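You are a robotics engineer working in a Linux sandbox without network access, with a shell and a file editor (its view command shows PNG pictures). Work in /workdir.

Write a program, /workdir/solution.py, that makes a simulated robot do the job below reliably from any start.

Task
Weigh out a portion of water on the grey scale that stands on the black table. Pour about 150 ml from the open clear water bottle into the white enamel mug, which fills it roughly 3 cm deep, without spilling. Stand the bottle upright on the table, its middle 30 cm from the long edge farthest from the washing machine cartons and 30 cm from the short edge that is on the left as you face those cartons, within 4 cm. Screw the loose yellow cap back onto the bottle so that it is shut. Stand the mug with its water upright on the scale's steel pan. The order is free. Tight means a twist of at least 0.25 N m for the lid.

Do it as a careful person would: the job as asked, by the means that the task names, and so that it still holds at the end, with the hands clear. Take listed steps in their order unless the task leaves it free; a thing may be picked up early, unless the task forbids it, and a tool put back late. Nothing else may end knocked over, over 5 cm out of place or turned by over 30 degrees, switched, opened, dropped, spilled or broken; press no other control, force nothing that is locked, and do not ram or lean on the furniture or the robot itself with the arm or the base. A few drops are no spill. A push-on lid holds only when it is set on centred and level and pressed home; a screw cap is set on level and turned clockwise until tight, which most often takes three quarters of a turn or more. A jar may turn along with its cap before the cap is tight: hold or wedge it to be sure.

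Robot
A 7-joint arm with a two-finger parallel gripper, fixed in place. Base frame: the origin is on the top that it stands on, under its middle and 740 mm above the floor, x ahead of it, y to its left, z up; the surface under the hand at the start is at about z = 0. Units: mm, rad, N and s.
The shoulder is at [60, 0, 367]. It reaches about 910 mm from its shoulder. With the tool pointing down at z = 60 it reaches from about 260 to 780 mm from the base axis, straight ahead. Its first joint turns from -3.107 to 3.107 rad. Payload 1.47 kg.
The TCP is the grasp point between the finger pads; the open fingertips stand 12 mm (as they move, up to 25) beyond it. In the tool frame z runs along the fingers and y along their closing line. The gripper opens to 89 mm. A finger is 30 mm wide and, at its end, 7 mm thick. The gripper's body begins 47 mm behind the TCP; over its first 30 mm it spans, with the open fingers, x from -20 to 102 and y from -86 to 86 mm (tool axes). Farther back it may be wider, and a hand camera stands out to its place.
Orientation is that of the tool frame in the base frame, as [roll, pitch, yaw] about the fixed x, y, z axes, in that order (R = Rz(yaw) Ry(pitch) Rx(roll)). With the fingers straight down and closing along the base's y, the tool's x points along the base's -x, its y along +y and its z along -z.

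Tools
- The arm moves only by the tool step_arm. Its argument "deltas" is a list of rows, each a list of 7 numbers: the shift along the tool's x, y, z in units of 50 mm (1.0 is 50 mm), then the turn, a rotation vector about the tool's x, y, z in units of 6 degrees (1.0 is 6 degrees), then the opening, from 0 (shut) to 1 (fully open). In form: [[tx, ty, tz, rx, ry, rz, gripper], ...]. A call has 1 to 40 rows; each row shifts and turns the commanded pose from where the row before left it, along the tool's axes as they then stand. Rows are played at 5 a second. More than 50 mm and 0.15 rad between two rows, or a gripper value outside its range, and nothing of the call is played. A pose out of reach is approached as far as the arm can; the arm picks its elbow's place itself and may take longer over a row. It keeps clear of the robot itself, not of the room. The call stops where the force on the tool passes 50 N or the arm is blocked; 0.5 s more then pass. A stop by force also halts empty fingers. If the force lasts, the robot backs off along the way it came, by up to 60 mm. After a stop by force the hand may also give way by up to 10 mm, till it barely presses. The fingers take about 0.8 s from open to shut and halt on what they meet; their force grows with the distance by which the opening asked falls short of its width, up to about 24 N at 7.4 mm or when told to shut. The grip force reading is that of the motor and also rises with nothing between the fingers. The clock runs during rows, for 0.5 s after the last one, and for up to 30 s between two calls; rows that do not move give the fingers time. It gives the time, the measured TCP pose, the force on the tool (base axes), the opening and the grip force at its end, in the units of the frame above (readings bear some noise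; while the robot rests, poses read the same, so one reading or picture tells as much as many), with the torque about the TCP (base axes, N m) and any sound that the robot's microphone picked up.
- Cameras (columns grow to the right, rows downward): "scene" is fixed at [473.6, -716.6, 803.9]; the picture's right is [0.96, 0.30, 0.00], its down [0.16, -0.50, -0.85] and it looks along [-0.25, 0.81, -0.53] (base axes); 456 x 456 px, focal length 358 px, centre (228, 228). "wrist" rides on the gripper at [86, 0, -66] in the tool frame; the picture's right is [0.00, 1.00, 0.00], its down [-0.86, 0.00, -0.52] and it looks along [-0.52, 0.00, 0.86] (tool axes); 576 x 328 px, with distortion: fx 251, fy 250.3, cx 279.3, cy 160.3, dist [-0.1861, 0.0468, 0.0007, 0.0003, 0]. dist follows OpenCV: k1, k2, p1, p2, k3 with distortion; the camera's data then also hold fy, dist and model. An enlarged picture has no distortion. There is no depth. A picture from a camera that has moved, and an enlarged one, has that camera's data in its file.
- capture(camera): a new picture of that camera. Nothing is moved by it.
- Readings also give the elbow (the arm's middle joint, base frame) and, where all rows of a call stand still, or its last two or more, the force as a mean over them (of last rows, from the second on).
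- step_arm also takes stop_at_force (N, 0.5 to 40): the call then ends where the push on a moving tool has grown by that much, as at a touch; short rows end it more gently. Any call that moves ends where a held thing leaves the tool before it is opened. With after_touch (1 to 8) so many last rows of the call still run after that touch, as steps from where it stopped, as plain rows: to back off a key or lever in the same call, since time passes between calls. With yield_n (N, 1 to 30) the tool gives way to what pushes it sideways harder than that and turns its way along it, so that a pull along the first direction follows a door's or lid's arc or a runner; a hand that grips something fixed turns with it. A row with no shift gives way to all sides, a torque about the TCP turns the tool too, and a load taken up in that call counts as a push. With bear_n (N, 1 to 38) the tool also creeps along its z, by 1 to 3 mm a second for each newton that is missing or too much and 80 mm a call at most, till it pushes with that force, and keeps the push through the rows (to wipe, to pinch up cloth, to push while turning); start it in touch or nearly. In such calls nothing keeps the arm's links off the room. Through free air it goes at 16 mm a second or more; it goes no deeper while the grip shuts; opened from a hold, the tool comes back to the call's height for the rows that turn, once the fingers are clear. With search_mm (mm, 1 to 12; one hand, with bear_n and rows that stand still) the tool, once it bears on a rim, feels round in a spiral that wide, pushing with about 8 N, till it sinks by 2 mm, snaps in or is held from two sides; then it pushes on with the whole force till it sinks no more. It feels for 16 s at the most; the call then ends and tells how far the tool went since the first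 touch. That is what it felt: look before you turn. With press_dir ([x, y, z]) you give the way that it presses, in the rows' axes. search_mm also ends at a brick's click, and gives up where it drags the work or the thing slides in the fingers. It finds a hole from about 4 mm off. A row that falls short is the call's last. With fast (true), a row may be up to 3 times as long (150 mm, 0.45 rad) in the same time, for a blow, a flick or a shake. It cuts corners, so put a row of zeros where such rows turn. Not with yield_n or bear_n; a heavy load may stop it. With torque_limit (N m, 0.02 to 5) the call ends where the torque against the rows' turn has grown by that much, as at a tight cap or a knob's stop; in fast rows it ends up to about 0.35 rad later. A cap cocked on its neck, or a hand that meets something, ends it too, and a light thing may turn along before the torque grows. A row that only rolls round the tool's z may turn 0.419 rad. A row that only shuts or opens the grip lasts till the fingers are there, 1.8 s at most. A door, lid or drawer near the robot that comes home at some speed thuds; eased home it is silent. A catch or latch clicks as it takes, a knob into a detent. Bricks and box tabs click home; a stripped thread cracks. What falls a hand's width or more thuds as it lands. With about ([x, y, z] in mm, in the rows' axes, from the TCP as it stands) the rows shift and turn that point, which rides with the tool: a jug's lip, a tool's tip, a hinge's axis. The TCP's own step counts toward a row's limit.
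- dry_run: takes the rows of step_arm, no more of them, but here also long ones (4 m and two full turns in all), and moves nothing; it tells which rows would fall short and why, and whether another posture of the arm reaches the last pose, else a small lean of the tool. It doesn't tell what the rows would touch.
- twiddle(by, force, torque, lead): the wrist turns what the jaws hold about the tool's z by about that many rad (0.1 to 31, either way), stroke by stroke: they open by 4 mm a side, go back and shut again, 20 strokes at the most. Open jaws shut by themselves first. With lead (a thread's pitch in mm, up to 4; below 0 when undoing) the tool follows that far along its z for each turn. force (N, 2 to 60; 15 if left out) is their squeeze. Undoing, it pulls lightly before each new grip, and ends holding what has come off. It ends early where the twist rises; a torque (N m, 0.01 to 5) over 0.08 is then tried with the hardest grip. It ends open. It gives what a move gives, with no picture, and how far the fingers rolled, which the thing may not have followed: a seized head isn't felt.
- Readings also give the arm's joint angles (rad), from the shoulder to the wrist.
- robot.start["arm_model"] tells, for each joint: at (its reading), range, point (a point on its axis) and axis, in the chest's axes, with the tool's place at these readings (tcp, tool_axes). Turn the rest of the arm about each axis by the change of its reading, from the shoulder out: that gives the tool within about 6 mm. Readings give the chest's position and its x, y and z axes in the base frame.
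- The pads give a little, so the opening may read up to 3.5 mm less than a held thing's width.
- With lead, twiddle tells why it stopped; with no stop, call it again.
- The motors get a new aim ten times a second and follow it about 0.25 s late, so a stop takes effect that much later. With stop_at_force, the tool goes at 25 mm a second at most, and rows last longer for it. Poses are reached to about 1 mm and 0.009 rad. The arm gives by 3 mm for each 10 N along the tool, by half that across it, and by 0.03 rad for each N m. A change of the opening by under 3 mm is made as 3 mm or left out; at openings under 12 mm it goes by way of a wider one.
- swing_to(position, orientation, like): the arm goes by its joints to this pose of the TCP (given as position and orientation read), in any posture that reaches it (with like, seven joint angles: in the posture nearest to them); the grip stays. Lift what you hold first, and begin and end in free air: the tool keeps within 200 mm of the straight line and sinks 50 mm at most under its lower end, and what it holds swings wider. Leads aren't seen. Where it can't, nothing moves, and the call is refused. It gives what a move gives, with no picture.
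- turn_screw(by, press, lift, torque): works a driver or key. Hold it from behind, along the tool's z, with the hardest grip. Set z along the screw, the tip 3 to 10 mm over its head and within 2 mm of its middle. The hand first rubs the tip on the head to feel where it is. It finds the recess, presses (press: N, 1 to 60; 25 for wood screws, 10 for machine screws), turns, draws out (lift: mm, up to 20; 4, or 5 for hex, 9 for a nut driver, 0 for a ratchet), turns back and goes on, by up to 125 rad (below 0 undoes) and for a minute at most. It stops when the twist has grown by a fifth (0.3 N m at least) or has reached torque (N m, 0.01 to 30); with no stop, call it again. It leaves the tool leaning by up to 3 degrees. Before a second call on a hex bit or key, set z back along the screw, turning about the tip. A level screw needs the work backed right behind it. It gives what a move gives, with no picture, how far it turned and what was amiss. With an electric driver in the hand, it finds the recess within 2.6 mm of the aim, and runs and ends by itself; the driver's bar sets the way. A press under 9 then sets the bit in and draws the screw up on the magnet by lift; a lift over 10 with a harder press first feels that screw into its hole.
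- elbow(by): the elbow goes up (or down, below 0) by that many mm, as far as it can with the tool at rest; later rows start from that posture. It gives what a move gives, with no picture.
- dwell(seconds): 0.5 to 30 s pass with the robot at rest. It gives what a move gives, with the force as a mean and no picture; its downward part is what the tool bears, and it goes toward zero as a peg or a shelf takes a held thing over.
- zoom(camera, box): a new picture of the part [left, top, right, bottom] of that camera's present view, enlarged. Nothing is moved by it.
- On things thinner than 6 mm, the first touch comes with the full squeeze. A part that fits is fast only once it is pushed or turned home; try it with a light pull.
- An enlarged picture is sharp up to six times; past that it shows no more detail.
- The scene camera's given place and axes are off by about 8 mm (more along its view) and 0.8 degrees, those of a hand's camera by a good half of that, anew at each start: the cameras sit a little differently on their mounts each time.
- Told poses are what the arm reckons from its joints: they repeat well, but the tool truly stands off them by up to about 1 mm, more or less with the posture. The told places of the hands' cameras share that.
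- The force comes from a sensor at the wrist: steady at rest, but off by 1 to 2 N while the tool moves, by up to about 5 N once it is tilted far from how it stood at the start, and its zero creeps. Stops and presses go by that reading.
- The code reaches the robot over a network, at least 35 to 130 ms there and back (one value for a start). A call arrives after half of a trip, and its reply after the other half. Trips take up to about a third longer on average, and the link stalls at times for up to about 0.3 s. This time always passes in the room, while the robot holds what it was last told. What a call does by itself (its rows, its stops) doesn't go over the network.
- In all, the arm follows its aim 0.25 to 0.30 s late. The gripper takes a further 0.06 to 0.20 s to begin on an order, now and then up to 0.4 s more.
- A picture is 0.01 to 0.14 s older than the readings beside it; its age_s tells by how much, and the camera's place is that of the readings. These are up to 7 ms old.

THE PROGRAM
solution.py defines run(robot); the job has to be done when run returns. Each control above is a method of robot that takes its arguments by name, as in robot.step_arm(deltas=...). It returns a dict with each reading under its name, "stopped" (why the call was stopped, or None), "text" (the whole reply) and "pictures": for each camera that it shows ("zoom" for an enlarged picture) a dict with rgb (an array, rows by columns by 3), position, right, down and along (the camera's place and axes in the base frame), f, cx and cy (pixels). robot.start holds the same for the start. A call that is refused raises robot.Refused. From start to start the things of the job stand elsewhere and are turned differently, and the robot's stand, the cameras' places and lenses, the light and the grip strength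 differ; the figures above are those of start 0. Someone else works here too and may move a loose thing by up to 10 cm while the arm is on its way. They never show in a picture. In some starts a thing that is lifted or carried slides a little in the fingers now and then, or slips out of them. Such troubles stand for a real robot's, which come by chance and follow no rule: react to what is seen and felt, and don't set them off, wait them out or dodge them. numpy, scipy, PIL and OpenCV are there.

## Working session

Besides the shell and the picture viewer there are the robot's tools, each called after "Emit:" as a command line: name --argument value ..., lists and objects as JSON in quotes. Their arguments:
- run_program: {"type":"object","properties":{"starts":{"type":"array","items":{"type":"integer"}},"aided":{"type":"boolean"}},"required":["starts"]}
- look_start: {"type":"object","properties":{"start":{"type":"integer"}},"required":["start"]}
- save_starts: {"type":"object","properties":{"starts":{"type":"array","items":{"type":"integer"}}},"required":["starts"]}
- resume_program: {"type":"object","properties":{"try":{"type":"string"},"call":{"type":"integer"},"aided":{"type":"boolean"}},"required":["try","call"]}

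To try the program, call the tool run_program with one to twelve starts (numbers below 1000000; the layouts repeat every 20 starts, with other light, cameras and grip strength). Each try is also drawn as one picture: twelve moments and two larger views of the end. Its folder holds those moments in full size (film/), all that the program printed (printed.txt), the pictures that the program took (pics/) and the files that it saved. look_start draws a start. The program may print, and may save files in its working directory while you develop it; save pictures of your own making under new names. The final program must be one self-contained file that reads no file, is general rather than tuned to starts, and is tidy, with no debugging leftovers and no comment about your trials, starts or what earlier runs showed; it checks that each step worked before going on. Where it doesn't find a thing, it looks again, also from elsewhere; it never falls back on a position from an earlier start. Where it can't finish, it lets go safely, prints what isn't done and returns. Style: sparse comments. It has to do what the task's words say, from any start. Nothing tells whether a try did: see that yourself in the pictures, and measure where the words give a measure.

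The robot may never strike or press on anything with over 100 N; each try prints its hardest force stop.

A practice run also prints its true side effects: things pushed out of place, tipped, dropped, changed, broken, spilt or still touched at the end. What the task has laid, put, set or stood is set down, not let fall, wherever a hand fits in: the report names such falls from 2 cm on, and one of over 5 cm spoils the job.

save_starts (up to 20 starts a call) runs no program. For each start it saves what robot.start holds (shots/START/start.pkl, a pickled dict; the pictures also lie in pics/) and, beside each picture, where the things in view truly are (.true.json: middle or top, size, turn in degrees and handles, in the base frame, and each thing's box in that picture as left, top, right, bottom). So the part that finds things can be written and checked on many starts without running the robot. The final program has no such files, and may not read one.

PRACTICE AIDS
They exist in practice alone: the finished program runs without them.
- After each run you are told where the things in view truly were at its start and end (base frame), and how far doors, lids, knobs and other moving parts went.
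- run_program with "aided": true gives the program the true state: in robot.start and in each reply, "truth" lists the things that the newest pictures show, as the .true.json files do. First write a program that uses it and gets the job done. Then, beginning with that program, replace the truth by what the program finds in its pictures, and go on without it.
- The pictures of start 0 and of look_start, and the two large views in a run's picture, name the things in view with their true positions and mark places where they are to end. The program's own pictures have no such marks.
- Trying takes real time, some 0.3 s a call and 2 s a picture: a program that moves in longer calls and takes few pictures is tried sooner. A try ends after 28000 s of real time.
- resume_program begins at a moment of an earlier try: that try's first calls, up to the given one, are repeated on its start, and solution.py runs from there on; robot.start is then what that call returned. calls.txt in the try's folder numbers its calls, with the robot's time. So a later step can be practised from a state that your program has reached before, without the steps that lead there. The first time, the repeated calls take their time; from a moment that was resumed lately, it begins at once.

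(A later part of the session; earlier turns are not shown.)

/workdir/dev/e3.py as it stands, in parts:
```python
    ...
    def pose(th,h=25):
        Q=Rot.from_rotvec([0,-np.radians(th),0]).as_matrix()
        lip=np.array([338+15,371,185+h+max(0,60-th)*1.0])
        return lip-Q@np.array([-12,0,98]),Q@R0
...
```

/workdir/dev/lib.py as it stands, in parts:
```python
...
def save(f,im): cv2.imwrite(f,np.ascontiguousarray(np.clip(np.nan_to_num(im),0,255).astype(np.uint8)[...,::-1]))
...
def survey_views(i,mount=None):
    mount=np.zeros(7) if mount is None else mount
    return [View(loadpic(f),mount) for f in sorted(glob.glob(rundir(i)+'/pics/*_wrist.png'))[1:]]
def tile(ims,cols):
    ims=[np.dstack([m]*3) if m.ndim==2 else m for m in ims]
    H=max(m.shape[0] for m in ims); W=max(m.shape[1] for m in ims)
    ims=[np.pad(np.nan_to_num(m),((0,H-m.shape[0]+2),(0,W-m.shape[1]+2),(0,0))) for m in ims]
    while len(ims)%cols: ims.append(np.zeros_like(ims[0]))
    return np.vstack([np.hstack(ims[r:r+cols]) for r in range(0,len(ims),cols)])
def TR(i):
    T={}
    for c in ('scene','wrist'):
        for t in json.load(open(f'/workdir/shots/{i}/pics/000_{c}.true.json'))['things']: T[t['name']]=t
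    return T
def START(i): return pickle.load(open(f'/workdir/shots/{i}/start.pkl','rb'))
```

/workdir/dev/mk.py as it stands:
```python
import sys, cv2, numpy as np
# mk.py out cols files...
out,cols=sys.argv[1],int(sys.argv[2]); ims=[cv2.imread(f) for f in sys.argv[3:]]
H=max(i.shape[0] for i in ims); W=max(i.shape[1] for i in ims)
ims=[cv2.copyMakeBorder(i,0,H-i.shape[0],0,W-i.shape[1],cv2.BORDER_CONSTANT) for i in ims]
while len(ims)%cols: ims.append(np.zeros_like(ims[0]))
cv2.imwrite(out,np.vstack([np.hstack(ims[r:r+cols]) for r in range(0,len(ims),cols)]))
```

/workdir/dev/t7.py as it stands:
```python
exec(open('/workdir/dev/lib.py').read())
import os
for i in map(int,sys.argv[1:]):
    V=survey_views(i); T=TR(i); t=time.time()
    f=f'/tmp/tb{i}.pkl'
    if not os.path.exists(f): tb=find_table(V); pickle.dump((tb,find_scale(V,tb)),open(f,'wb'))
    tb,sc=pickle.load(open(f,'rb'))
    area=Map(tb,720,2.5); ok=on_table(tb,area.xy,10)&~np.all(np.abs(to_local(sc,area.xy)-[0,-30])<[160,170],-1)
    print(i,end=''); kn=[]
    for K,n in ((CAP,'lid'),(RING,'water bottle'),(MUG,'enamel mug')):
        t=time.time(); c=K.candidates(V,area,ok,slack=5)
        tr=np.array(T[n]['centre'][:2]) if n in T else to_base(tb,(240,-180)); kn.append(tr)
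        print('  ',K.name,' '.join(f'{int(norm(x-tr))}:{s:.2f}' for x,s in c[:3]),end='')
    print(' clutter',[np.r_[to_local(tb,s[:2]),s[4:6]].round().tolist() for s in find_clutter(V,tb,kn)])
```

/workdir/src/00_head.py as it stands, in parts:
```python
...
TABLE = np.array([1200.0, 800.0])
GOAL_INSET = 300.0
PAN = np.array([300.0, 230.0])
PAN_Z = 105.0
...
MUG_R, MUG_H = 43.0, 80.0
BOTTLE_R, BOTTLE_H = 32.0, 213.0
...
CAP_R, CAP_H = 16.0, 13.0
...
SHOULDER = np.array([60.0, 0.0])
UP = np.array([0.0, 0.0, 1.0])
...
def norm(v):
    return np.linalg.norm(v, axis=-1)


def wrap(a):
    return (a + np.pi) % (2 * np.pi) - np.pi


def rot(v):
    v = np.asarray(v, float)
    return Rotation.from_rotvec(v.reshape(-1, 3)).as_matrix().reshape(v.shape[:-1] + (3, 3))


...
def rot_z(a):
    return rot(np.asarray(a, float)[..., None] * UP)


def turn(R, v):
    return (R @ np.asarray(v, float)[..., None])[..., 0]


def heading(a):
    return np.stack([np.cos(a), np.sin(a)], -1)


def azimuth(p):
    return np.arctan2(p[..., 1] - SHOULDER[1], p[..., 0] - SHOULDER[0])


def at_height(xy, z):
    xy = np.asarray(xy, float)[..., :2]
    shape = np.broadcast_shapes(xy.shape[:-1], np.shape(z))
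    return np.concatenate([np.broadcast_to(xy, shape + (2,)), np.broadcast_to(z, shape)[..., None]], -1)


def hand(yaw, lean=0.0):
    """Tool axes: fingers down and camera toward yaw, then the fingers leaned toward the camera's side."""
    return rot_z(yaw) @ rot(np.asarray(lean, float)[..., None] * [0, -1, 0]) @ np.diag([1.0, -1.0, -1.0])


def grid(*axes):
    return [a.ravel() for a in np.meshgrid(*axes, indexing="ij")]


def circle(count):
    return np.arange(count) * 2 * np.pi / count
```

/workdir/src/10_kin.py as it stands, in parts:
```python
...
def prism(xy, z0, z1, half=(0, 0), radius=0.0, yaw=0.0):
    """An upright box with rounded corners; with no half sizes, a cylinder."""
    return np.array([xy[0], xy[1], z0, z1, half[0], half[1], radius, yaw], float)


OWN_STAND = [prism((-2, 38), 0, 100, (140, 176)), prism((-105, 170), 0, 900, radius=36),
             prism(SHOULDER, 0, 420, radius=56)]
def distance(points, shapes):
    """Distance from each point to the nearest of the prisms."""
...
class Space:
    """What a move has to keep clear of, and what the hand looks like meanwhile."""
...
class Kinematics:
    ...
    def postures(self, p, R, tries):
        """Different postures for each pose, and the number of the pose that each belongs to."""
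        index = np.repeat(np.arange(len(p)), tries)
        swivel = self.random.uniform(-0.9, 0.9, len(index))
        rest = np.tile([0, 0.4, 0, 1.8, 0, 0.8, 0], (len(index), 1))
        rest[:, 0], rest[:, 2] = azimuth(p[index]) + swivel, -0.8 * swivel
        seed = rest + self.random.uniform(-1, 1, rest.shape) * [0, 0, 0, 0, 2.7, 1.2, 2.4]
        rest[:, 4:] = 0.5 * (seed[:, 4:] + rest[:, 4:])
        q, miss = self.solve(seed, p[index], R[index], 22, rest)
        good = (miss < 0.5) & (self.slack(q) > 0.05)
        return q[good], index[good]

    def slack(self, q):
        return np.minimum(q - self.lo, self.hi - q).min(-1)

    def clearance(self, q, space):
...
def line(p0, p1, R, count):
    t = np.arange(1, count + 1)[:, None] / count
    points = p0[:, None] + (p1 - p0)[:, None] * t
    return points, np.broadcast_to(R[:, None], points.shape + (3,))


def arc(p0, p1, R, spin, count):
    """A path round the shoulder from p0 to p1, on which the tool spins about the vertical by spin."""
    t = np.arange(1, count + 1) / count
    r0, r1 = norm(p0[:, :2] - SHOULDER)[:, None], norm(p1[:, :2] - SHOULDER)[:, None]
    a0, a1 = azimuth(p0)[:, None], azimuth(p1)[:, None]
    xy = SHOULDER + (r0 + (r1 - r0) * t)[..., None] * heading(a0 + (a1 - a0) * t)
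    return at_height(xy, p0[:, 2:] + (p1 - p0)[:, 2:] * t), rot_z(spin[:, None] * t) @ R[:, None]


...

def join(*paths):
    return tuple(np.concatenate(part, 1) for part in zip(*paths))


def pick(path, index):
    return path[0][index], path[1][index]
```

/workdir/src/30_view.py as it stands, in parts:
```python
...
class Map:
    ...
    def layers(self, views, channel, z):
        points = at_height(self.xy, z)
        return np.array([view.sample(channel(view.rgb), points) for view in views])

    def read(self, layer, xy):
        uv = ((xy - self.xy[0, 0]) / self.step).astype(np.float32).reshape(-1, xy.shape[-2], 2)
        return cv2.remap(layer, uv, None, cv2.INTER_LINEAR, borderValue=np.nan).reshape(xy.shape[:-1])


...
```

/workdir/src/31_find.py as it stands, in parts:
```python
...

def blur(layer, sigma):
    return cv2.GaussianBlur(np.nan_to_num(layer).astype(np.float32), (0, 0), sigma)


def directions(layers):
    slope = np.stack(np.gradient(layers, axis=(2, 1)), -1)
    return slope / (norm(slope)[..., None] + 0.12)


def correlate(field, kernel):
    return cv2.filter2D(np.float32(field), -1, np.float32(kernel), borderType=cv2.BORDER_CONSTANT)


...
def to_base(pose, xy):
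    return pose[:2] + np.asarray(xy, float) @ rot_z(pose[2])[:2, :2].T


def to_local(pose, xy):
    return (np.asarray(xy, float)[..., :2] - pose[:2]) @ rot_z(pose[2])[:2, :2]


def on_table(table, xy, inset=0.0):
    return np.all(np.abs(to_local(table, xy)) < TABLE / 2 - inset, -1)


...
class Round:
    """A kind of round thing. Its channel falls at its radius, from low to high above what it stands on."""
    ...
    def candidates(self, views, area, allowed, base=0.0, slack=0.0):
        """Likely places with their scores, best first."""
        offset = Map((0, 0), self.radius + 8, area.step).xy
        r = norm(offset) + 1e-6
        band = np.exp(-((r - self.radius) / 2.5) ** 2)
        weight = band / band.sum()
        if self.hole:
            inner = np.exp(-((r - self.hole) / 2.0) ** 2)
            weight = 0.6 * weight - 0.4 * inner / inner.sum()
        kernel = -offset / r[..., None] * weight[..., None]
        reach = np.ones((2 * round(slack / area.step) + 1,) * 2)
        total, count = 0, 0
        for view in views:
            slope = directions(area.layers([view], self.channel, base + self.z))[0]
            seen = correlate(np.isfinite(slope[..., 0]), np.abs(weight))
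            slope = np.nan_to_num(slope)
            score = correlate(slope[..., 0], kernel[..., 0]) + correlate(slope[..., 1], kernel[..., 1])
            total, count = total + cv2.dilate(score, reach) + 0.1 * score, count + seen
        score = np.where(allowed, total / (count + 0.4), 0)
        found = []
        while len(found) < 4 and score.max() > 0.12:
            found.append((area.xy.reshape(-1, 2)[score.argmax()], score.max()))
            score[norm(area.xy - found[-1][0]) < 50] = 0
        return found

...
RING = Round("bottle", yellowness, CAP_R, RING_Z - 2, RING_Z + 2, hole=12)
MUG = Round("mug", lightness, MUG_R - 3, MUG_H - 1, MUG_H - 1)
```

```bash
cd /workdir && python - <<'EOF'
s=open('src/31_find.py').read()
old=s[s.index("        kernel = -offset / r[..., None]"):s.index("        score = np.where(allowed, total / (count")]
new='''        inward = -offset / r[..., None]
        sectors = [(weight * np.maximum(inward @ way, 0) ** 4)[..., None] * inward * 16 / 3 for way in heading(circle(6))]
        reach = np.ones((2 * round(slack / area.step) + 1,) * 2)
        total, count = 0, 0
        for view in views:
            slope = directions(area.layers([view], self.channel, base + self.z))[0]
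            seen = correlate(np.isfinite(slope[..., 0]), np.abs(weight))
            slope = np.nan_to_num(slope)
            parts = [correlate(slope[..., 0], k[..., 0]) + correlate(slope[..., 1], k[..., 1]) for k in sectors]
            score = np.sort(parts, 0)[:4].mean(0)
            total, count = total + cv2.dilate(score, reach) + 0.1 * score, count + seen ** 3
'''
s=s.replace(old,new)
s=s.replace('MUG = Round("mug", lightness,','MUG = Round("mug", whiteness,')
s=s.replace('''def blur(''','''def whiteness(rgb):
    return 0.5 * np.log(rgb.min(-1) + 8)


def blur(''').replace("score.max() > 0.12","score.max() > 0.06")
open('src/31_find.py','w').write(s)
EOF
sed -i "s/kn.append(tr)/kn.append(tr); tr=tr-(16*heading(np.radians(T[n]['yaw'])) if K is MUG else 0)/" dev/t7.py
(python dev/t7.py 0 1 2 3 4 5 6 7 8 9 > /tmp/a.txt &  python dev/t7.py 10 11 12 13 14 15 16 17 18 19 > /tmp/b.txt; wait); cat /tmp/a.txt /tmp/b.txt | sed 's/clutter.*//g'
```

```text
0   cap 3:0.67 309:0.20 361:0.19   bottle 1:0.66 662:0.13 214:0.11   mug 293:0.21 2:0.15 405:0.13 
1   cap 1:0.67 254:0.22 309:0.21   bottle 3:0.64 319:0.15 358:0.12   mug 204:0.20 9:0.20 79:0.11 
2   cap 10:0.80 841:0.29 317:0.24   bottle 3:0.66 126:0.13 712:0.12   mug 580:0.18 4:0.18 493:0.14 
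3   cap 2:0.65 361:0.22 311:0.21   bottle 3:0.62 339:0.16 288:0.15   mug 16:0.24 226:0.19 98:0.14 
4   cap 3:0.66 258:0.26 362:0.22   bottle 4:0.39 61:0.11 649:0.10   mug 311:0.18 14:0.18 189:0.11 
5   cap 2:0.65 205:0.26 249:0.24   bottle 3:0.59 115:0.15 196:0.15   mug 535:0.24 3:0.23 179:0.17 
6   cap 3:0.62 99:0.20 155:0.19   bottle 5:0.54 697:0.15 204:0.10   mug 428:0.23 302:0.11 9:0.11 
7   cap 7:0.64 723:0.26 307:0.24   bottle 6:0.57 311:0.13 356:0.13   mug 148:0.21 488:0.20 6:0.15 
8   cap 7:0.74 694:0.35 695:0.32   bottle 2:0.59 889:0.20 818:0.16   mug 487:0.19 4:0.15 425:0.14 
9   cap 10:0.56 136:0.26 52:0.26   bottle 5:0.38 673:0.15 541:0.11   mug 386:0.30 11:0.29 230:0.18 
10   cap 5:0.66 825:0.44 764:0.34   bottle 5:0.52 294:0.13 483:0.13   mug 341:0.19 678:0.18 117:0.13 
11   cap 3:0.62 360:0.23 256:0.21   bottle 5:0.62 113:0.13 73:0.13   mug 12:0.10 454:0.10 252:0.10 
12   cap 7:0.65 851:0.32 353:0.24   bottle 9:0.51 1025:0.16 965:0.13   mug 311:0.19 5:0.14 747:0.14 
13   cap 3:0.64 306:0.27 724:0.23   bottle 6:0.56 191:0.16 175:0.14   mug 13:0.28 579:0.23 611:0.11 
14   cap 16:0.60 359:0.23 314:0.19   bottle 5:0.55 341:0.12 418:0.11   mug 479:0.17 352:0.13 118:0.11 
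15   cap 9:0.66 181:0.31 356:0.23   bottle 1:0.55 373:0.15 734:0.13   mug 240:0.26 549:0.22 1:0.22 
16   cap 12:0.67 293:0.27 727:0.24   bottle 7:0.81 76:0.22 550:0.18   mug 6:0.41 597:0.23 530:0.15 
17   cap 352:0.27 704:0.24 314:0.22   bottle 5:0.63 536:0.14 557:0.14   mug 5:0.25 574:0.18 152:0.14 
18   cap 19:0.79 361:0.25 109:0.24   bottle 88:0.20 247:0.14 139:0.14   mug 526:0.22 323:0.19 163:0.15 
19   cap 4:0.64 783:0.22 213:0.21   bottle 10:0.53 577:0.13 396:0.12   mug 151:0.22 6:0.15 96:0.14 
```

```bash
cd /workdir && cat > dev/t8.py <<'EOF'
exec(open('/workdir/dev/lib.py').read())
ims=[]
for i in (0,1,5,6,7,10,14,15,18,19):
    V=survey_views(i); T=TR(i); tb,sc=pickle.load(open(f'/tmp/tb{i}.pkl','rb'))
    area=Map(tb,720,2.5); ok=on_table(tb,area.xy,10)&~np.all(np.abs(to_local(sc,area.xy)-[0,-30])<[160,170],-1)
    for x,s in MUG.candidates(V,area,ok,slack=5)[:3]:
        M=Map(x,90,1.3); L=M.layers(V,lambda x:x,79); k=np.isfinite(L[...,0]).mean((1,2)); o=np.argsort(-k)[:2]
        ims+=[255*(m[::-1]/255)**.7 for m in L[o]]
save('dev/v.png',tile(ims,12))
EOF
python dev/t8.py
```

```text
(no output)
```

View /workdir/dev/v.png

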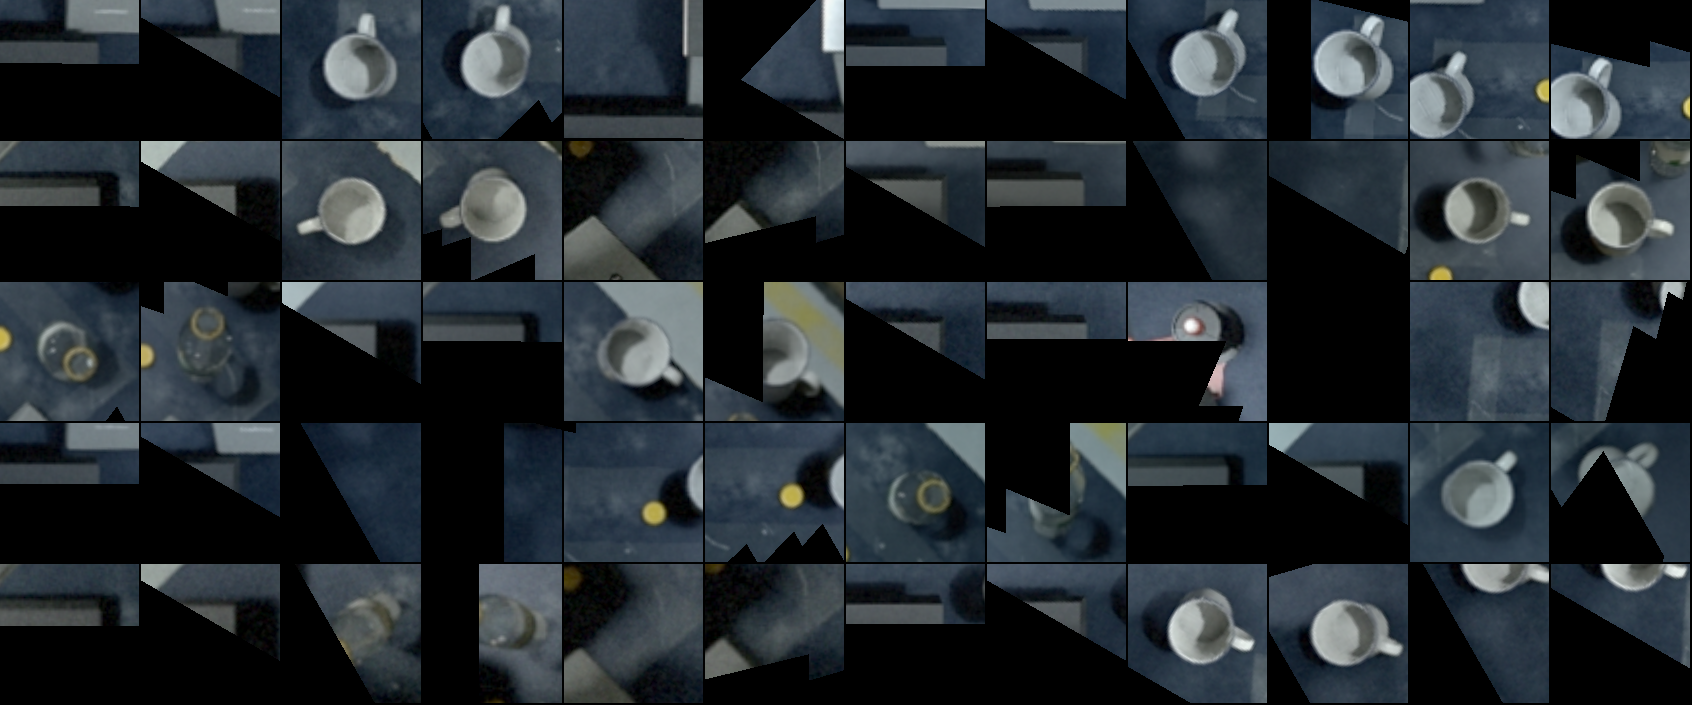

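```bash
cd /workdir && sed -i 's/return 0.5 \* np.log(rgb.min(-1) + 8)/return 1.3 * np.log(rgb[..., :2].min(-1) + 80)/; s/whiteness, MUG_R - 3,/whiteness, MUG_R - 1.5,/' src/31_find.py && sed -i 's/\[160,170\],-1)/[160,170],-1)\&(distance(at_height(area.xy,20),OWN_STAND)>10)/' dev/t7.py && (python dev/t7.py 0 1 2 3 4 5 6 7 8 9 > /tmp/a.txt &  python dev/t7.py 10 11 12 13 14 15 16 17 18 19 > /tmp/b.txt; wait); cat /tmp/a.txt /tmp/b.txt | sed 's/clutter.*//g; s/cap.*mug//' | paste - -
```

```text
0    5:0.22 641:0.10 99:0.09 	1    2:0.24 81:0.11 134:0.09 
2    8:0.26 515:0.14 384:0.14 	3    4:0.23 55:0.10 217:0.09 
4    6:0.21 187:0.10 189:0.10 	5    3:0.45 518:0.14 451:0.13 
6    9:0.32 583:0.08 115:0.08 	7    11:0.21 141:0.17 660:0.12 
8    3:0.35 480:0.22 359:0.14 	9    10:0.51 224:0.13 115:0.12 
10    4:0.37 680:0.20 108:0.13 	11    4:0.30 474:0.11 250:0.10 
12    5:0.37 625:0.12 674:0.10 	13    12:0.35 428:0.12 476:0.10 
14    1:0.32 117:0.08 210:0.08 	15    3:0.37 242:0.21 465:0.13 
16    6:0.52 427:0.13 523:0.11 	17    4:0.50 572:0.16 420:0.11 
18    2:0.36 321:0.20 519:0.12 	19    3:0.25 524:0.16 98:0.09 
```

```bash
cd /workdir && python - <<'EOF'
s=open('src/10_kin.py').read()
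old=s[s.index("def arc("):s.index("def join(")]
new='''def arc(p0, p1, R, spin, count, rise=0.0, bulge=0.0):
    """A path round the shoulder from p0 to p1, on which the tool spins about the vertical by spin."""
    t = np.arange(1, count + 1) / count
    hump = np.sin(np.pi * t)
    r0, r1 = norm(p0[:, :2] - SHOULDER)[:, None], norm(p1[:, :2] - SHOULDER)[:, None]
    a0, a1 = azimuth(p0)[:, None], azimuth(p1)[:, None]
    xy = SHOULDER + (r0 + (r1 - r0) * t + bulge * hump)[..., None] * heading(a0 + (a1 - a0) * t)
    z = p0[:, 2:] + (p1 - p0)[:, 2:] * t + rise * np.tanh(3 * hump)
    return at_height(xy, z), rot_z(spin[:, None] * t) @ R[:, None]


def spin_on_the_spot(p, R, spin, count):
    return arc(p, p, R, np.broadcast_to(spin, len(p)), count)


'''
s=s.replace(old,new)
open('src/10_kin.py','w').write(s)
EOF
cat > src/40_plan.py <<'EOF'


# ---------------------------------------------------------------- the room and the plans

SAFE_Z = 265.0
PINCH_Z = 82.0
GRIP_Z = 115.0
GRIP_LEAN = np.radians(80)
GRIP_WIDTH = 64.0
STAND_OFF = 35.0
CARRY_Z = 252.0
MAX_TILT = np.radians(100)
DETOURS = [(0, 0), (95, 0), (0, -110), (0, 110), (95, 110), (95, -110)]
PROFILE = np.array([(28, 34), (56, 34), (84, 34), (112, 34), (138, 32), (163, 25), (184, 18), (204, 17)], float)
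HELD_BOTTLE = np.c_[at_height((0, 0), PROFILE[:, 0] - GRIP_Z) @ hand(0, GRIP_LEAN), PROFILE[:, 1]]


class Room:
    """What is known of the room: poses of the table and the scale, places of the loose things."""

    def __init__(self, table, scale):
        self.table, self.scale = table, scale
        self.place = {}
        self.clutter = []
        self.handle = 0.0
        self.pan_z = PAN_Z

    @property
    def goal(self):
        return to_base(self.table, TABLE / 2 - GOAL_INSET)

    def on_pan(self, xy, inset=0.0):
        return np.all(np.abs(to_local(self.scale, xy)) < PAN / 2 - inset, -1)

    def ground(self, xy):
        return self.pan_z if self.on_pan(xy) else 0.0

    def fixtures(self):
        def part(pose, y, z0, z1, half, radius=0.0):
            return prism(to_base(pose, (0, y)), z0, z1, half, radius, pose[2])
        return [part(self.scale, 20, 0, PAN_Z, (160, 140)), part(self.scale, -160, 0, 82, (160, 42)),
                part(self.scale, 142, 0, 330, (0, 0), 18), part(self.scale, 142, 312, 428, (88, 26)),
                part(self.table, -1350, -740, 700, (2000, 510))] + self.clutter

    def shapes(self, *without):
        shapes = self.fixtures()
        for kind, xy in self.place.items():
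            z = self.ground(xy)
            if kind in without:
                continue
            if kind is RING:
                shapes += [prism(xy, z, z + top, radius=r) for top, r in ((150, 34), (180, 27), (220, 18))]
            elif kind is MUG:
                shapes += [prism(xy, z, z + MUG_H, radius=MUG_R), prism(xy + 60 * heading(self.handle), z, z + 72, radius=16)]
            else:
                shapes.append(prism(xy, z, z + CAP_H, radius=CAP_R))
        return shapes


def pour_poses(mug, yaw, side, tilts):
    """Poses that tip the held bottle from upright; from 50 degrees on its lip hangs over the mug's rim point."""
    axis = at_height(heading(yaw), 0) * side[:, None]
    toward = np.cross(axis, UP)[:, None]
    late = np.maximum(tilts, np.radians(50))
    c, s = np.cos(late), np.sin(late)
    reach = BOTTLE_H - GRIP_Z
    out = 12 + reach * s + 12 * c
    height = np.maximum(27 + 12 * s - reach * c, 16 - MUG_H + GRIP_Z * c + BOTTLE_R * s)
    early = 1 - np.minimum(tilts / late, 1)
    out = out + (128 - out) * early
    height = height + (CARRY_Z - PAN_Z - MUG_H - height) * early + 14 * np.sin(np.pi * early)
    points = mug - toward * out[:, None] + UP * height[:, None]
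    return points, rot(axis[:, None] * tilts[:, None]) @ hand(yaw, GRIP_LEAN)[:, None]


def yaw_of(R):
    """The yaw of hand() for a tool whose closing line is level."""
    return np.arctan2(R[..., 0, 1], -R[..., 1, 1])


class Options:
    """A batch of ways to go on: the posture that each has reached, its margin, and whatever describes it."""

    def __init__(self, kin, **columns):
        self.kin, self.columns = kin, columns

    def __getattr__(self, name):
        if name not in self.columns:
            raise AttributeError(name)
        return self.columns[name]

    def __len__(self):
        return len(self.q)

    def take(self, index, **more):
        return Options(self.kin, **{**{name: column[index] for name, column in self.columns.items()}, **more})

    def add(self, **columns):
        return Options(self.kin, **{**self.columns, **columns})

    def times(self, **choices):
        """Each option with each of the choices."""
        old, new = grid(np.arange(len(self)), np.arange(len(next(iter(choices.values())))))
        return self.take(old, **{name: np.asarray(column)[new] for name, column in choices.items()})

    def follow(self, path, space, stay=False):
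        q, margin = self.kin.follow(self.q, path, space, self.margin)
        return self.add(q=self.q if stay else q, margin=margin).take(margin > 0)

    def best(self, count):
        return self.take(np.argsort(self.cost - np.minimum(self.margin, 22))[:count])

    def merged(self, other):
        return Options(self.kin, **{name: np.concatenate([column, other.columns[name]])
                                    for name, column in self.columns.items()})


class Planner:
    def __init__(self, arm, room):
        self.arm, self.kin, self.room = arm, arm.kin, room

    def here(self):
        return Options(self.kin, q=self.arm.q[None], margin=np.array([40.0]), cost=np.zeros(1))

    def starts(self, p, R, space, tries, cost=0.0, **columns):
        """Postures at these poses, to be reached through free air."""
        q, index = self.kin.postures(p, R, tries)
        margin = np.minimum(self.kin.clearance(q, space) - 8, 150 * (self.kin.slack(q) - 0.1))
        cost = np.broadcast_to(cost, len(p))[index] + 0.8 * norm(q - self.arm.q) + 4 * np.abs(q[:, 2])
        columns = {name: column[index] for name, column in columns.items()}
        return Options(self.kin, q=q, first=q, margin=margin, cost=cost, **columns).take(margin > 0)

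    def carries(self, options, p0, R0, p1, spin, space, then=lambda options: options):
        """Carries each option from p0 to p1, with detours if the direct ways are tight."""
        options, found = options.add(p0=p0, R0=R0, p1=p1, spin=spin), None
        for number, (rise, bulge) in enumerate(DETOURS):
            tried = options.add(detour=np.full(len(options), number), cost=options.cost + 2 * np.abs(spin) + 4 * bool(number))
            tried = then(tried.follow(arc(p0, p1, R0, spin, 26, rise, bulge), space))
            found = tried if found is None else found.merged(tried)
            if np.sum(found.margin > 15) > 2:
                break
        return found

    def views(self, kind, xy, leans, gaps):
        """Postures from which the camera sees that place."""
        target = at_height(xy, self.room.ground(xy) + kind.z)
        yaw, lean, gap = grid(circle(12), np.radians(leans), gaps)
        R = hand(yaw, lean)
        p = target - R[..., 2] * ((max(SAFE_Z, target[2] + 50) + gap - target[2]) / np.cos(lean))[:, None]
        eye = p + turn(R, CAMERA)
        sight = eye[:, None] + (target - eye)[:, None] * np.linspace(0, 0.8, 14)[:, None]
        free = distance(sight, self.room.shapes(kind) + OWN_STAND).min(1) > 0.8 * kind.radius
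        slant = norm((eye - target)[:, :2]) / (eye - target)[:, 2]
        return self.starts(p[free], R[free], Space(self.room.shapes()), 4, (14 * slant + gap / 30)[free],
                           yaw=yaw[free], lean=lean[free], gap=gap[free])

    def bottle_grips(self, xy, lift_to):
        space, around = Space(self.room.shapes()), Space(self.room.shapes(RING))
        yaw = circle(24)
        back = xy - STAND_OFF * heading(yaw)
        o = self.starts(at_height(back, SAFE_Z), hand(yaw, GRIP_LEAN), space, 10, yaw=yaw, back=back)
        o = o.follow(line(at_height(o.back, SAFE_Z), at_height(o.back, GRIP_Z), hand(o.yaw, GRIP_LEAN), 5), around)
        o = o.follow(line(at_height(o.back, GRIP_Z), at_height(xy, GRIP_Z), hand(o.yaw, GRIP_LEAN), 2), around)
        held = np.tile(at_height(xy, GRIP_Z), (len(o), 1))
        o = o.follow(line(held, at_height(xy, lift_to), hand(o.yaw, GRIP_LEAN), 4), Space(around.shapes, GRIP_WIDTH))
        return o.take(distinct(o, 60))

    def holding(self):
        return Space(self.room.shapes(RING), GRIP_WIDTH, HELD_BOTTLE)

    def pours(self, o, p0):
        """From holding the bottle upright at p0 with the options' yaw, on to pouring."""
        xy = self.room.place[MUG]
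        mug = at_height(xy, self.room.pan_z + MUG_H)
        tilts = np.linspace(0, MAX_TILT, 14)
        yaw, side = grid(circle(18), [-1.0, 1.0])
        poses = pour_poses(mug, yaw, side, tilts)
        able = self.starts(poses[0][:, -2], poses[1][:, -2], self.holding(), 6, number=np.arange(len(yaw)))
        number = np.unique(able.number)
        o = o.times(number=number, pour_yaw=yaw[number], side=side[number])
        return self.carries(o, np.tile(p0, (len(o), 1)), hand(o.yaw, GRIP_LEAN), poses[0][o.number, 0],
                            wrap(o.pour_yaw - o.yaw), self.holding(),
                            lambda o: o.follow(pick(poses, o.number), self.holding(), stay=True))

    def set_downs(self, o, p0, yaw0, spots, height):
        """From holding the bottle upright at p0, on to standing it at one of the spots and leaving it."""
        number, yaw = grid(np.arange(len(spots)), circle(24))
        o = o.add(from_p=p0, from_yaw=yaw0).times(spot=spots[number], down_yaw=yaw, rank=number)
        o = o.add(cost=o.cost + 3 * o.rank)
        o = o.take(self.standable(o.spot, o.down_yaw))
        around = Space(self.room.shapes(RING))

        def leave(o):
            for a, za, b, zb, count in ((0, height, 0, GRIP_Z, 4), (0, GRIP_Z, 1, GRIP_Z, 2), (1, GRIP_Z, 1, SAFE_Z, 4)):
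                back = STAND_OFF * heading(o.down_yaw)
                o = o.follow(line(at_height(o.spot - a * back, za), at_height(o.spot - b * back, zb),
                                  hand(o.down_yaw, GRIP_LEAN), count), around)
            return o
        return self.carries(o, o.from_p, hand(o.from_yaw, GRIP_LEAN), at_height(o.spot, height),
                            wrap(o.down_yaw - o.from_yaw), self.holding(), leave)

    def standable(self, spot, yaw):
        poses, back = np.unique(np.c_[spot, yaw], axis=0, return_inverse=True)
        able = self.starts(at_height(poses[:, :2], GRIP_Z), hand(poses[:, 2], GRIP_LEAN), Space(self.room.shapes(RING)), 8,
                           number=np.arange(len(poses)))
        return np.isin(back.ravel(), able.number)


def distinct(options, count):
    """The best of the options, leaving out those whose posture is nearly that of a better one."""
    chosen = []
    for i in np.argsort(options.cost - np.minimum(options.margin, 22)):
        if len(chosen) < count and all(np.abs(options.q[i] - options.q[j]).max() > 0.22 for j in chosen):
            chosen.append(i)
    return np.array(chosen, int)
EOF
cat >> dev/lib.py <<'EOF'
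class FakeArm:
    def __init__(s,i):
        st=START(i); s.kin=Kinematics(st['arm_model'],np.array(st['chest position'])); s.q=np.array([0,-0.6,0,2.07,0,0.96,0.])
def true_room(i):
    T=TR(i); tb,sc=pickle.load(open(f'/workdir/dev/tb/tb{i}.pkl','rb'))
    r=Room(tb,sc); m=T['enamel mug']; r.handle=np.radians(m['yaw'])
    r.place={RING:np.array(T['water bottle']['centre'][:2]),MUG:np.array(m['centre'][:2])-16*heading(r.handle),CAP:np.array(T['lid']['centre'][:2]) if 'lid' in T else to_base(tb,(240,-180))}
    r.clutter=[prism(to_base(tb,(-480,-110)),0,125,(100,200),12,tb[2])]
    return r
EOF
mkdir -p dev/tb; cp /tmp/tb*.pkl dev/tb/
cat > dev/t9.py <<'EOF'
exec(open('/workdir/dev/lib.py').read())
for i in map(int,sys.argv[1:]):
    r=true_room(i); P=Planner(FakeArm(i),r); r.place[MUG]=to_base(r.scale,(0,-20)); r.handle=r.scale[2]+np.pi/2
    t=time.time(); xy=r.place[RING]
    g=P.bottle_grips(xy,CARRY_Z); t1=time.time()
    if not len(g): print(i,'no grip'); continue
    o=P.pours(g,at_height(xy,CARRY_Z)); t2=time.time()
    if not len(o): print(i,'no pour',len(g)); continue
    b=o.best(1); o2=o.take(distinct(o,25))
    d=P.set_downs(o2,o2.p1,o2.pour_yaw,r.goal[None],CARRY_Z); t3=time.time()
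    print(i,'grips',len(g),g.margin.max().round(),'pours',len(o),b.margin.round(),np.degrees([b.yaw,b.pour_yaw]).ravel().round(),b.side,b.detour,'down',len(d),d.margin.max().round() if len(d) else None,'t',np.diff([t,t1,t2,t3]).round(1))
EOF
export OMP_NUM_THREADS=1 OPENBLAS_NUM_THREADS=1; (python dev/t9.py 0 1 2 3 4 5 6 7 8 9 > /tmp/a.txt 2>&1 &  python dev/t9.py 10 11 12 13 14 15 16 17 18 19 > /tmp/b.txt 2>&1; wait); cat /tmp/a.txt /tmp/b.txt
```

```text
0 grips 31 33.0 pours 653 [2.] [ 60. 100.] [-1.] [0] down 351 2.0 t [0.1 2.6 1. ]
1 grips 47 33.0 pours 738 [2.] [345.   0.] [-1.] [0] down 336 2.0 t [0.1 3.1 0.7]
2 grips 41 33.0 pours 554 [2.] [240. 220.] [-1.] [0] down 222 2.0 t [0.1 2.3 0.5]
3 grips 45 33.0 pours 792 [2.] [315. 320.] [-1.] [0] down 286 2.0 t [0.1 2.6 0.9]
4 grips 53 33.0 pours 913 [2.] [300. 320.] [-1.] [0] down 314 2.0 t [0.1 3.8 1.4]
5 grips 36 33.0 pours 592 [2.] [240. 240.] [-1.] [0] down 0 None t [0.1 3.7 0.5]
6 grips 35 33.0 pours 630 [2.] [0. 0.] [-1.] [0] down 391 2.0 t [0.1 3.9 1.6]
7 grips 21 33.0 pours 389 [2.] [285. 260.] [-1.] [0] down 354 2.0 t [0.1 1.7 0.9]
8 grips 5 24.0 pours 40 [2.] [30. 40.] [-1.] [0] down 0 None t [0.  0.5 0. ]
9 grips 27 33.0 pours 495 [2.] [240. 240.] [-1.] [0] down 16 2.0 t [0.1 1.8 0.8]
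10 grips 51 33.0 pours 1006 [2.] [315. 320.] [-1.] [0] down 396 2.0 t [0.1 3.9 1. ]
11 grips 45 33.0 pours 746 [2.] [315. 320.] [-1.] [0] down 395 2.0 t [0.1 3.1 0.8]
12 grips 45 33.0 pours 908 [2.] [30. 40.] [-1.] [0] down 529 2.0 t [0.1 2.8 1.9]
13 grips 29 33.0 pours 396 [2.] [285. 280.] [-1.] [0] down 357 2.0 t [0.1 2.4 0.8]
14 grips 40 33.0 pours 629 [2.] [345.   0.] [-1.] [0] down 299 2.0 t [0.1 2.4 0.8]
15 grips 41 33.0 pours 612 [2.] [315. 300.] [1.] [0] down 215 2.0 t [0.2 3.4 1.2]
16 grips 18 33.0 pours 126 [2.] [255. 260.] [-1.] [0] down 355 2.0 t [0.1 1.4 1.1]
17 grips 45 33.0 pours 950 [2.] [60. 60.] [1.] [0] down 548 2.0 t [0.1 2.7 1.6]
18 grips 30 33.0 pours 491 [2.] [255. 240.] [-1.] [0] down 0 None t [0.1 2.2 0.4]
19 grips 42 33.0 pours 860 [2.] [330. 320.] [-1.] [0] down 431 2.0 t [0.1 3.7 1.7]
```

```bash
cd /workdir && sed -i 's/rest\[:, 0\], rest\[:, 2\] = azimuth(p\[index\]) + swivel/rest[:, 0], rest[:, 2] = azimuth((p - 220 * R[..., 2])[index]) + swivel/' src/10_kin.py && cat > dev/t10.py <<'EOF'
exec(open('/workdir/dev/lib.py').read())
r=true_room(0); r.place[MUG]=to_base(r.scale,(0,-20)); r.handle=np.pi/2
tl=np.radians(np.arange(0,101,5.)); p,R=pour_poses(at_height(r.place[MUG],185),np.array([np.pi/2]),np.array([1.]),tl); p=p[0];R=R[0]
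zz=np.arange(0,214,2.); rr=np.interp(zz,[0,138,192,195,202,203,213],[32,32,14,16,16,13.5,13.5]); a=circle(24)
S=np.stack([np.outer(rr,np.cos(a)),np.outer(rr,np.sin(a)),np.outer(zz-GRIP_Z,np.ones(24))],-1).reshape(-1,3)@hand(0,GRIP_LEAN)
mug=[prism(r.place[MUG],105,185,radius=43)]; hd=[prism(r.place[MUG],105,177,radius=76)]
H=Space([],64).tool
for t,pp,RR in zip(tl,p,R):
    X=S@RR.T+pp; h=H[:,:3]@RR.T+pp
    print(round(np.degrees(t)),pp.round(),'pan',(X[:,2].min()-105).round(),'mug',distance(X,mug).min().round(),'handle',distance(X,hd).min().round(),'hand',(distance(h,hd+mug)-H[:,3]).min().round(),(h[:,2]-H[:,3]-105).min().round())
for i in (0,2,5,7,8,9,17):
    r=true_room(i); P=Planner(FakeArm(i),r); r.place[MUG]=to_base(r.scale,(0,-20)); del r.place[CAP]; r.place[RING]=r.goal
    g=P.bottle_grips(r.goal,150)
    out=[]
    for lean in (0,15,30,45,60):
        yaw=circle(16); o=P.starts(np.tile(at_height(r.goal,226),(16,1)),hand(yaw,np.radians(lean)),Space(r.shapes(RING),32),10,yaw=yaw)
        o2=P.starts(np.tile(at_height(r.goal,226),(16,1)),hand(yaw,-np.radians(lean)),Space(r.shapes(RING),32),10,yaw=yaw)
        out.append([(len(x),int(x.margin.max()) if len(x) else 0) for x in (o,o2)])
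    print(i,r.goal.round(),'side',len(g),np.unique(np.degrees(g.yaw).round()),g.margin.max() if len(g) else 0,'top',out)
EOF
python dev/t10.py
```

```text
0 [126. 393. 252.] pan 32.0 mug 53.0 handle 20.0 hand 59.0 102.0
5 [129. 393. 253.] pan 31.0 mug 55.0 handle 23.0 hand 56.0 103.0
10 [132. 393. 254.] pan 30.0 mug 57.0 handle 26.0 hand 53.0 104.0
15 [136. 393. 254.] pan 29.0 mug 58.0 handle 28.0 hand 50.0 104.0
20 [139. 393. 252.] pan 28.0 mug 58.0 handle 30.0 hand 45.0 104.0
25 [142. 393. 250.] pan 27.0 mug 57.0 handle 31.0 hand 39.0 102.0
30 [146. 393. 246.] pan 25.0 mug 55.0 handle 30.0 hand 32.0 99.0
35 [149. 393. 241.] pan 23.0 mug 50.0 handle 28.0 hand 22.0 94.0
40 [152. 393. 234.] pan 21.0 mug 44.0 handle 24.0 hand 11.0 83.0
45 [156. 393. 227.] pan 18.0 mug 37.0 handle 19.0 hand -1.0 71.0
50 [159. 393. 219.] pan 16.0 mug 28.0 handle 13.0 hand -12.0 60.0
55 [155. 393. 213.] pan 16.0 mug 24.0 handle 11.0 hand -17.0 50.0
60 [151. 393. 206.] pan 16.0 mug 21.0 handle 7.0 hand -13.0 40.0
65 [148. 393. 199.] pan 16.0 mug 16.0 handle 1.0 hand -7.0 29.0
70 [146. 393. 190.] pan 16.0 mug 7.0 handle -5.0 hand -2.0 18.0
75 [144. 393. 198.] pan 33.0 mug 10.0 handle -0.0 hand 4.0 24.0
80 [143. 393. 207.] pan 50.0 mug 14.0 handle 5.0 hand 8.0 30.0
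85 [143. 393. 215.] pan 69.0 mug 17.0 handle 11.0 hand 12.0 37.0
90 [144. 393. 224.] pan 87.0 mug 21.0 handle 18.0 hand 15.0 45.0
95 [145. 393. 232.] pan 94.0 mug 24.0 handle 24.0 hand 19.0 53.0
100 [147. 393. 241.] pan 100.0 mug 25.0 handle 30.0 hand 19.0 61.0
0 [549. 398.] side 18 [ 60.  75.  90. 105. 120.] 33.41447830200195 top [[(106, 71), (115, 71)], [(108, 71), (105, 65)], [(85, 71), (91, 57)], [(77, 71), (82, 65)], [(53, 71), (51, 59)]]
2 [ 157. -140.] side 4 [150. 165.] 16.342731475830078 top [[(13, 37), (11, 35)], [(19, 36), (14, 28)], [(24, 49), (67, 46)], [(31, 51), (82, 63)], [(29, 59), (69, 65)]]
5 [   7. -202.] side 7 [30. 45. 60. 75.] 15.995410919189453 top [[(79, 50), (80, 40)], [(28, 38), (59, 45)], [(48, 57), (81, 69)], [(42, 57), (80, 65)], [(31, 64), (67, 59)]]
7 [219.  -1.] side 15 [ 75. 195. 210. 225. 240. 255. 270.] 24.21939468383789 top [[(6, 31), (8, 37)], [(19, 37), (39, 27)], [(21, 38), (71, 42)], [(31, 43), (74, 62)], [(25, 30), (68, 60)]]
8 [153. 740.] side 0 [] 0 top [[(0, 0), (0, 0)], [(38, 41), (25, 41)], [(23, 49), (22, 36)], [(27, 49), (23, 49)], [(23, 51), (29, 48)]]
9 [ 152. -249.] side 22 [  0.  15.  30.  60.  75.  90. 105. 120.] 33.414485931396484 top [[(119, 66), (114, 61)], [(70, 57), (110, 59)], [(59, 71), (112, 71)], [(55, 67), (91, 60)], [(45, 54), (77, 61)]]
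17 [ 356. -208.] side 33 [  0.  15.  30.  45.  60.  75.  90. 105. 120. 135. 150. 270. 285.] 33.41448211669922 top [[(133, 71), (118, 71)], [(112, 71), (131, 71)], [(108, 71), (136, 71)], [(93, 71), (134, 71)], [(96, 71), (123, 71)]]
```

```bash
cd /workdir && python dev/mk.py dev/v.png 4 runs/014_start0/pics/{076,093,116}_zoom.png runs/013_start0/pics/052_zoom.png runs/014_start0/pics/{057,090,119,126}_wrist.png && python -c "
import cv2; a=cv2.imread('/workdir/dev/v.png'); cv2.imwrite('/workdir/dev/v.png',cv2.resize(a,None,fx=.7,fy=.7,interpolation=cv2.INTER_AREA))"; cut -c1-200 runs/014_start0/printed.txt | tail -30
```

```text
STOP stopped in row 7: the force on the tool passed its limit at 78 N (the readings are from after the stop); the commanded pose is now the measured one
52 87.2 [-0.33, 0.69, -3.13] [-0.35, 0.69, -3.15] [-0.17, 0.15, -0.07] 52 []
55 92.6 [-0.38, 0.77, -3.25] [-0.36, 0.75, -3.25] [-0.15, 0.16, -0.08] 55 []
58 98.1 [1.03, 0.99, -0.6] [1.52, 1.15, 0.07] [-0.3, 0.17, 0.02] 58 []
61 103.5 [-0.39, 0.58, -2.65] [-0.35, 0.82, -2.82] [-0.17, 0.18, -0.06] 61 []
64 109.1 [-0.36, 0.72, -3.27] [-0.35, 0.73, -3.24] [-0.15, 0.17, -0.06] 64 []
67 114.6 [-0.33, 0.68, -3.25] [-0.36, 0.66, -3.24] [-0.15, 0.17, -0.05] 67 []
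70 120.1 [-0.32, 0.84, -3.05] [-0.31, 0.83, -3.06] [-0.16, 0.18, -0.05] 70 []
73 125.7 [-0.4, 0.72, -3.33] [-0.4, 0.73, -3.33] [-0.15, 0.18, -0.08] 73 []
76 131.2 [-0.28, 0.75, -3.32] [-0.28, 0.74, -3.33] [-0.14, 0.17, -0.07] 76 []
79 136.7 [-0.24, 0.77, -3.25] [-0.25, 0.75, -3.16] [-0.13, 0.17, -0.07] 79 []
82 142.2 [-0.21, 0.7, -2.93] [-0.19, 0.71, -2.75] [-0.12, 0.15, -0.04] 82 []
85 147.8 [-0.46, 0.68, -2.43] [-0.47, 0.66, -2.22] [-0.13, 0.13, -0.09] 85 []
{'clock': 156.0, 'position': [447.7, 364.4, 242.9], 'gripper_width': 60.7, 'grasp_force': 23.3, 'contact_force': [-0.5, 0.6, -2.1], 'mean force': [-0.56, 0.7, -2.06], 'wrist_torque': [-0.15, 0.0, -0.0
{'clock': 159.6, 'position': [447.9, 364.4, 242.7], 'gripper_width': 60.7, 'grasp_force': 23.6, 'contact_force': [-0.5, 0.7, -2.1], 'mean force': [-0.55, 0.73, -2.08], 'wrist_torque': [-0.14, 0.0, -0.
{'clock': 163.2, 'position': [447.8, 364.4, 242.7], 'gripper_width': 60.7, 'grasp_force': 24.2, 'contact_force': [-0.5, 0.7, -2.0], 'mean force': [-0.57, 0.71, -2.07], 'wrist_torque': [-0.16, 0.0, -0.
[{'name': 'water bottle', 'centre': [447.0, 365.0, 231.0], 'size': [64.0, 64.0, 213.0], 'yaw': -2.0, 'tilt': 4, 'foot_top_z': [122.0, 340.0]}, {'name': 'enamel mug', 'centre': [328.0, 378.0, 145.0], '
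```

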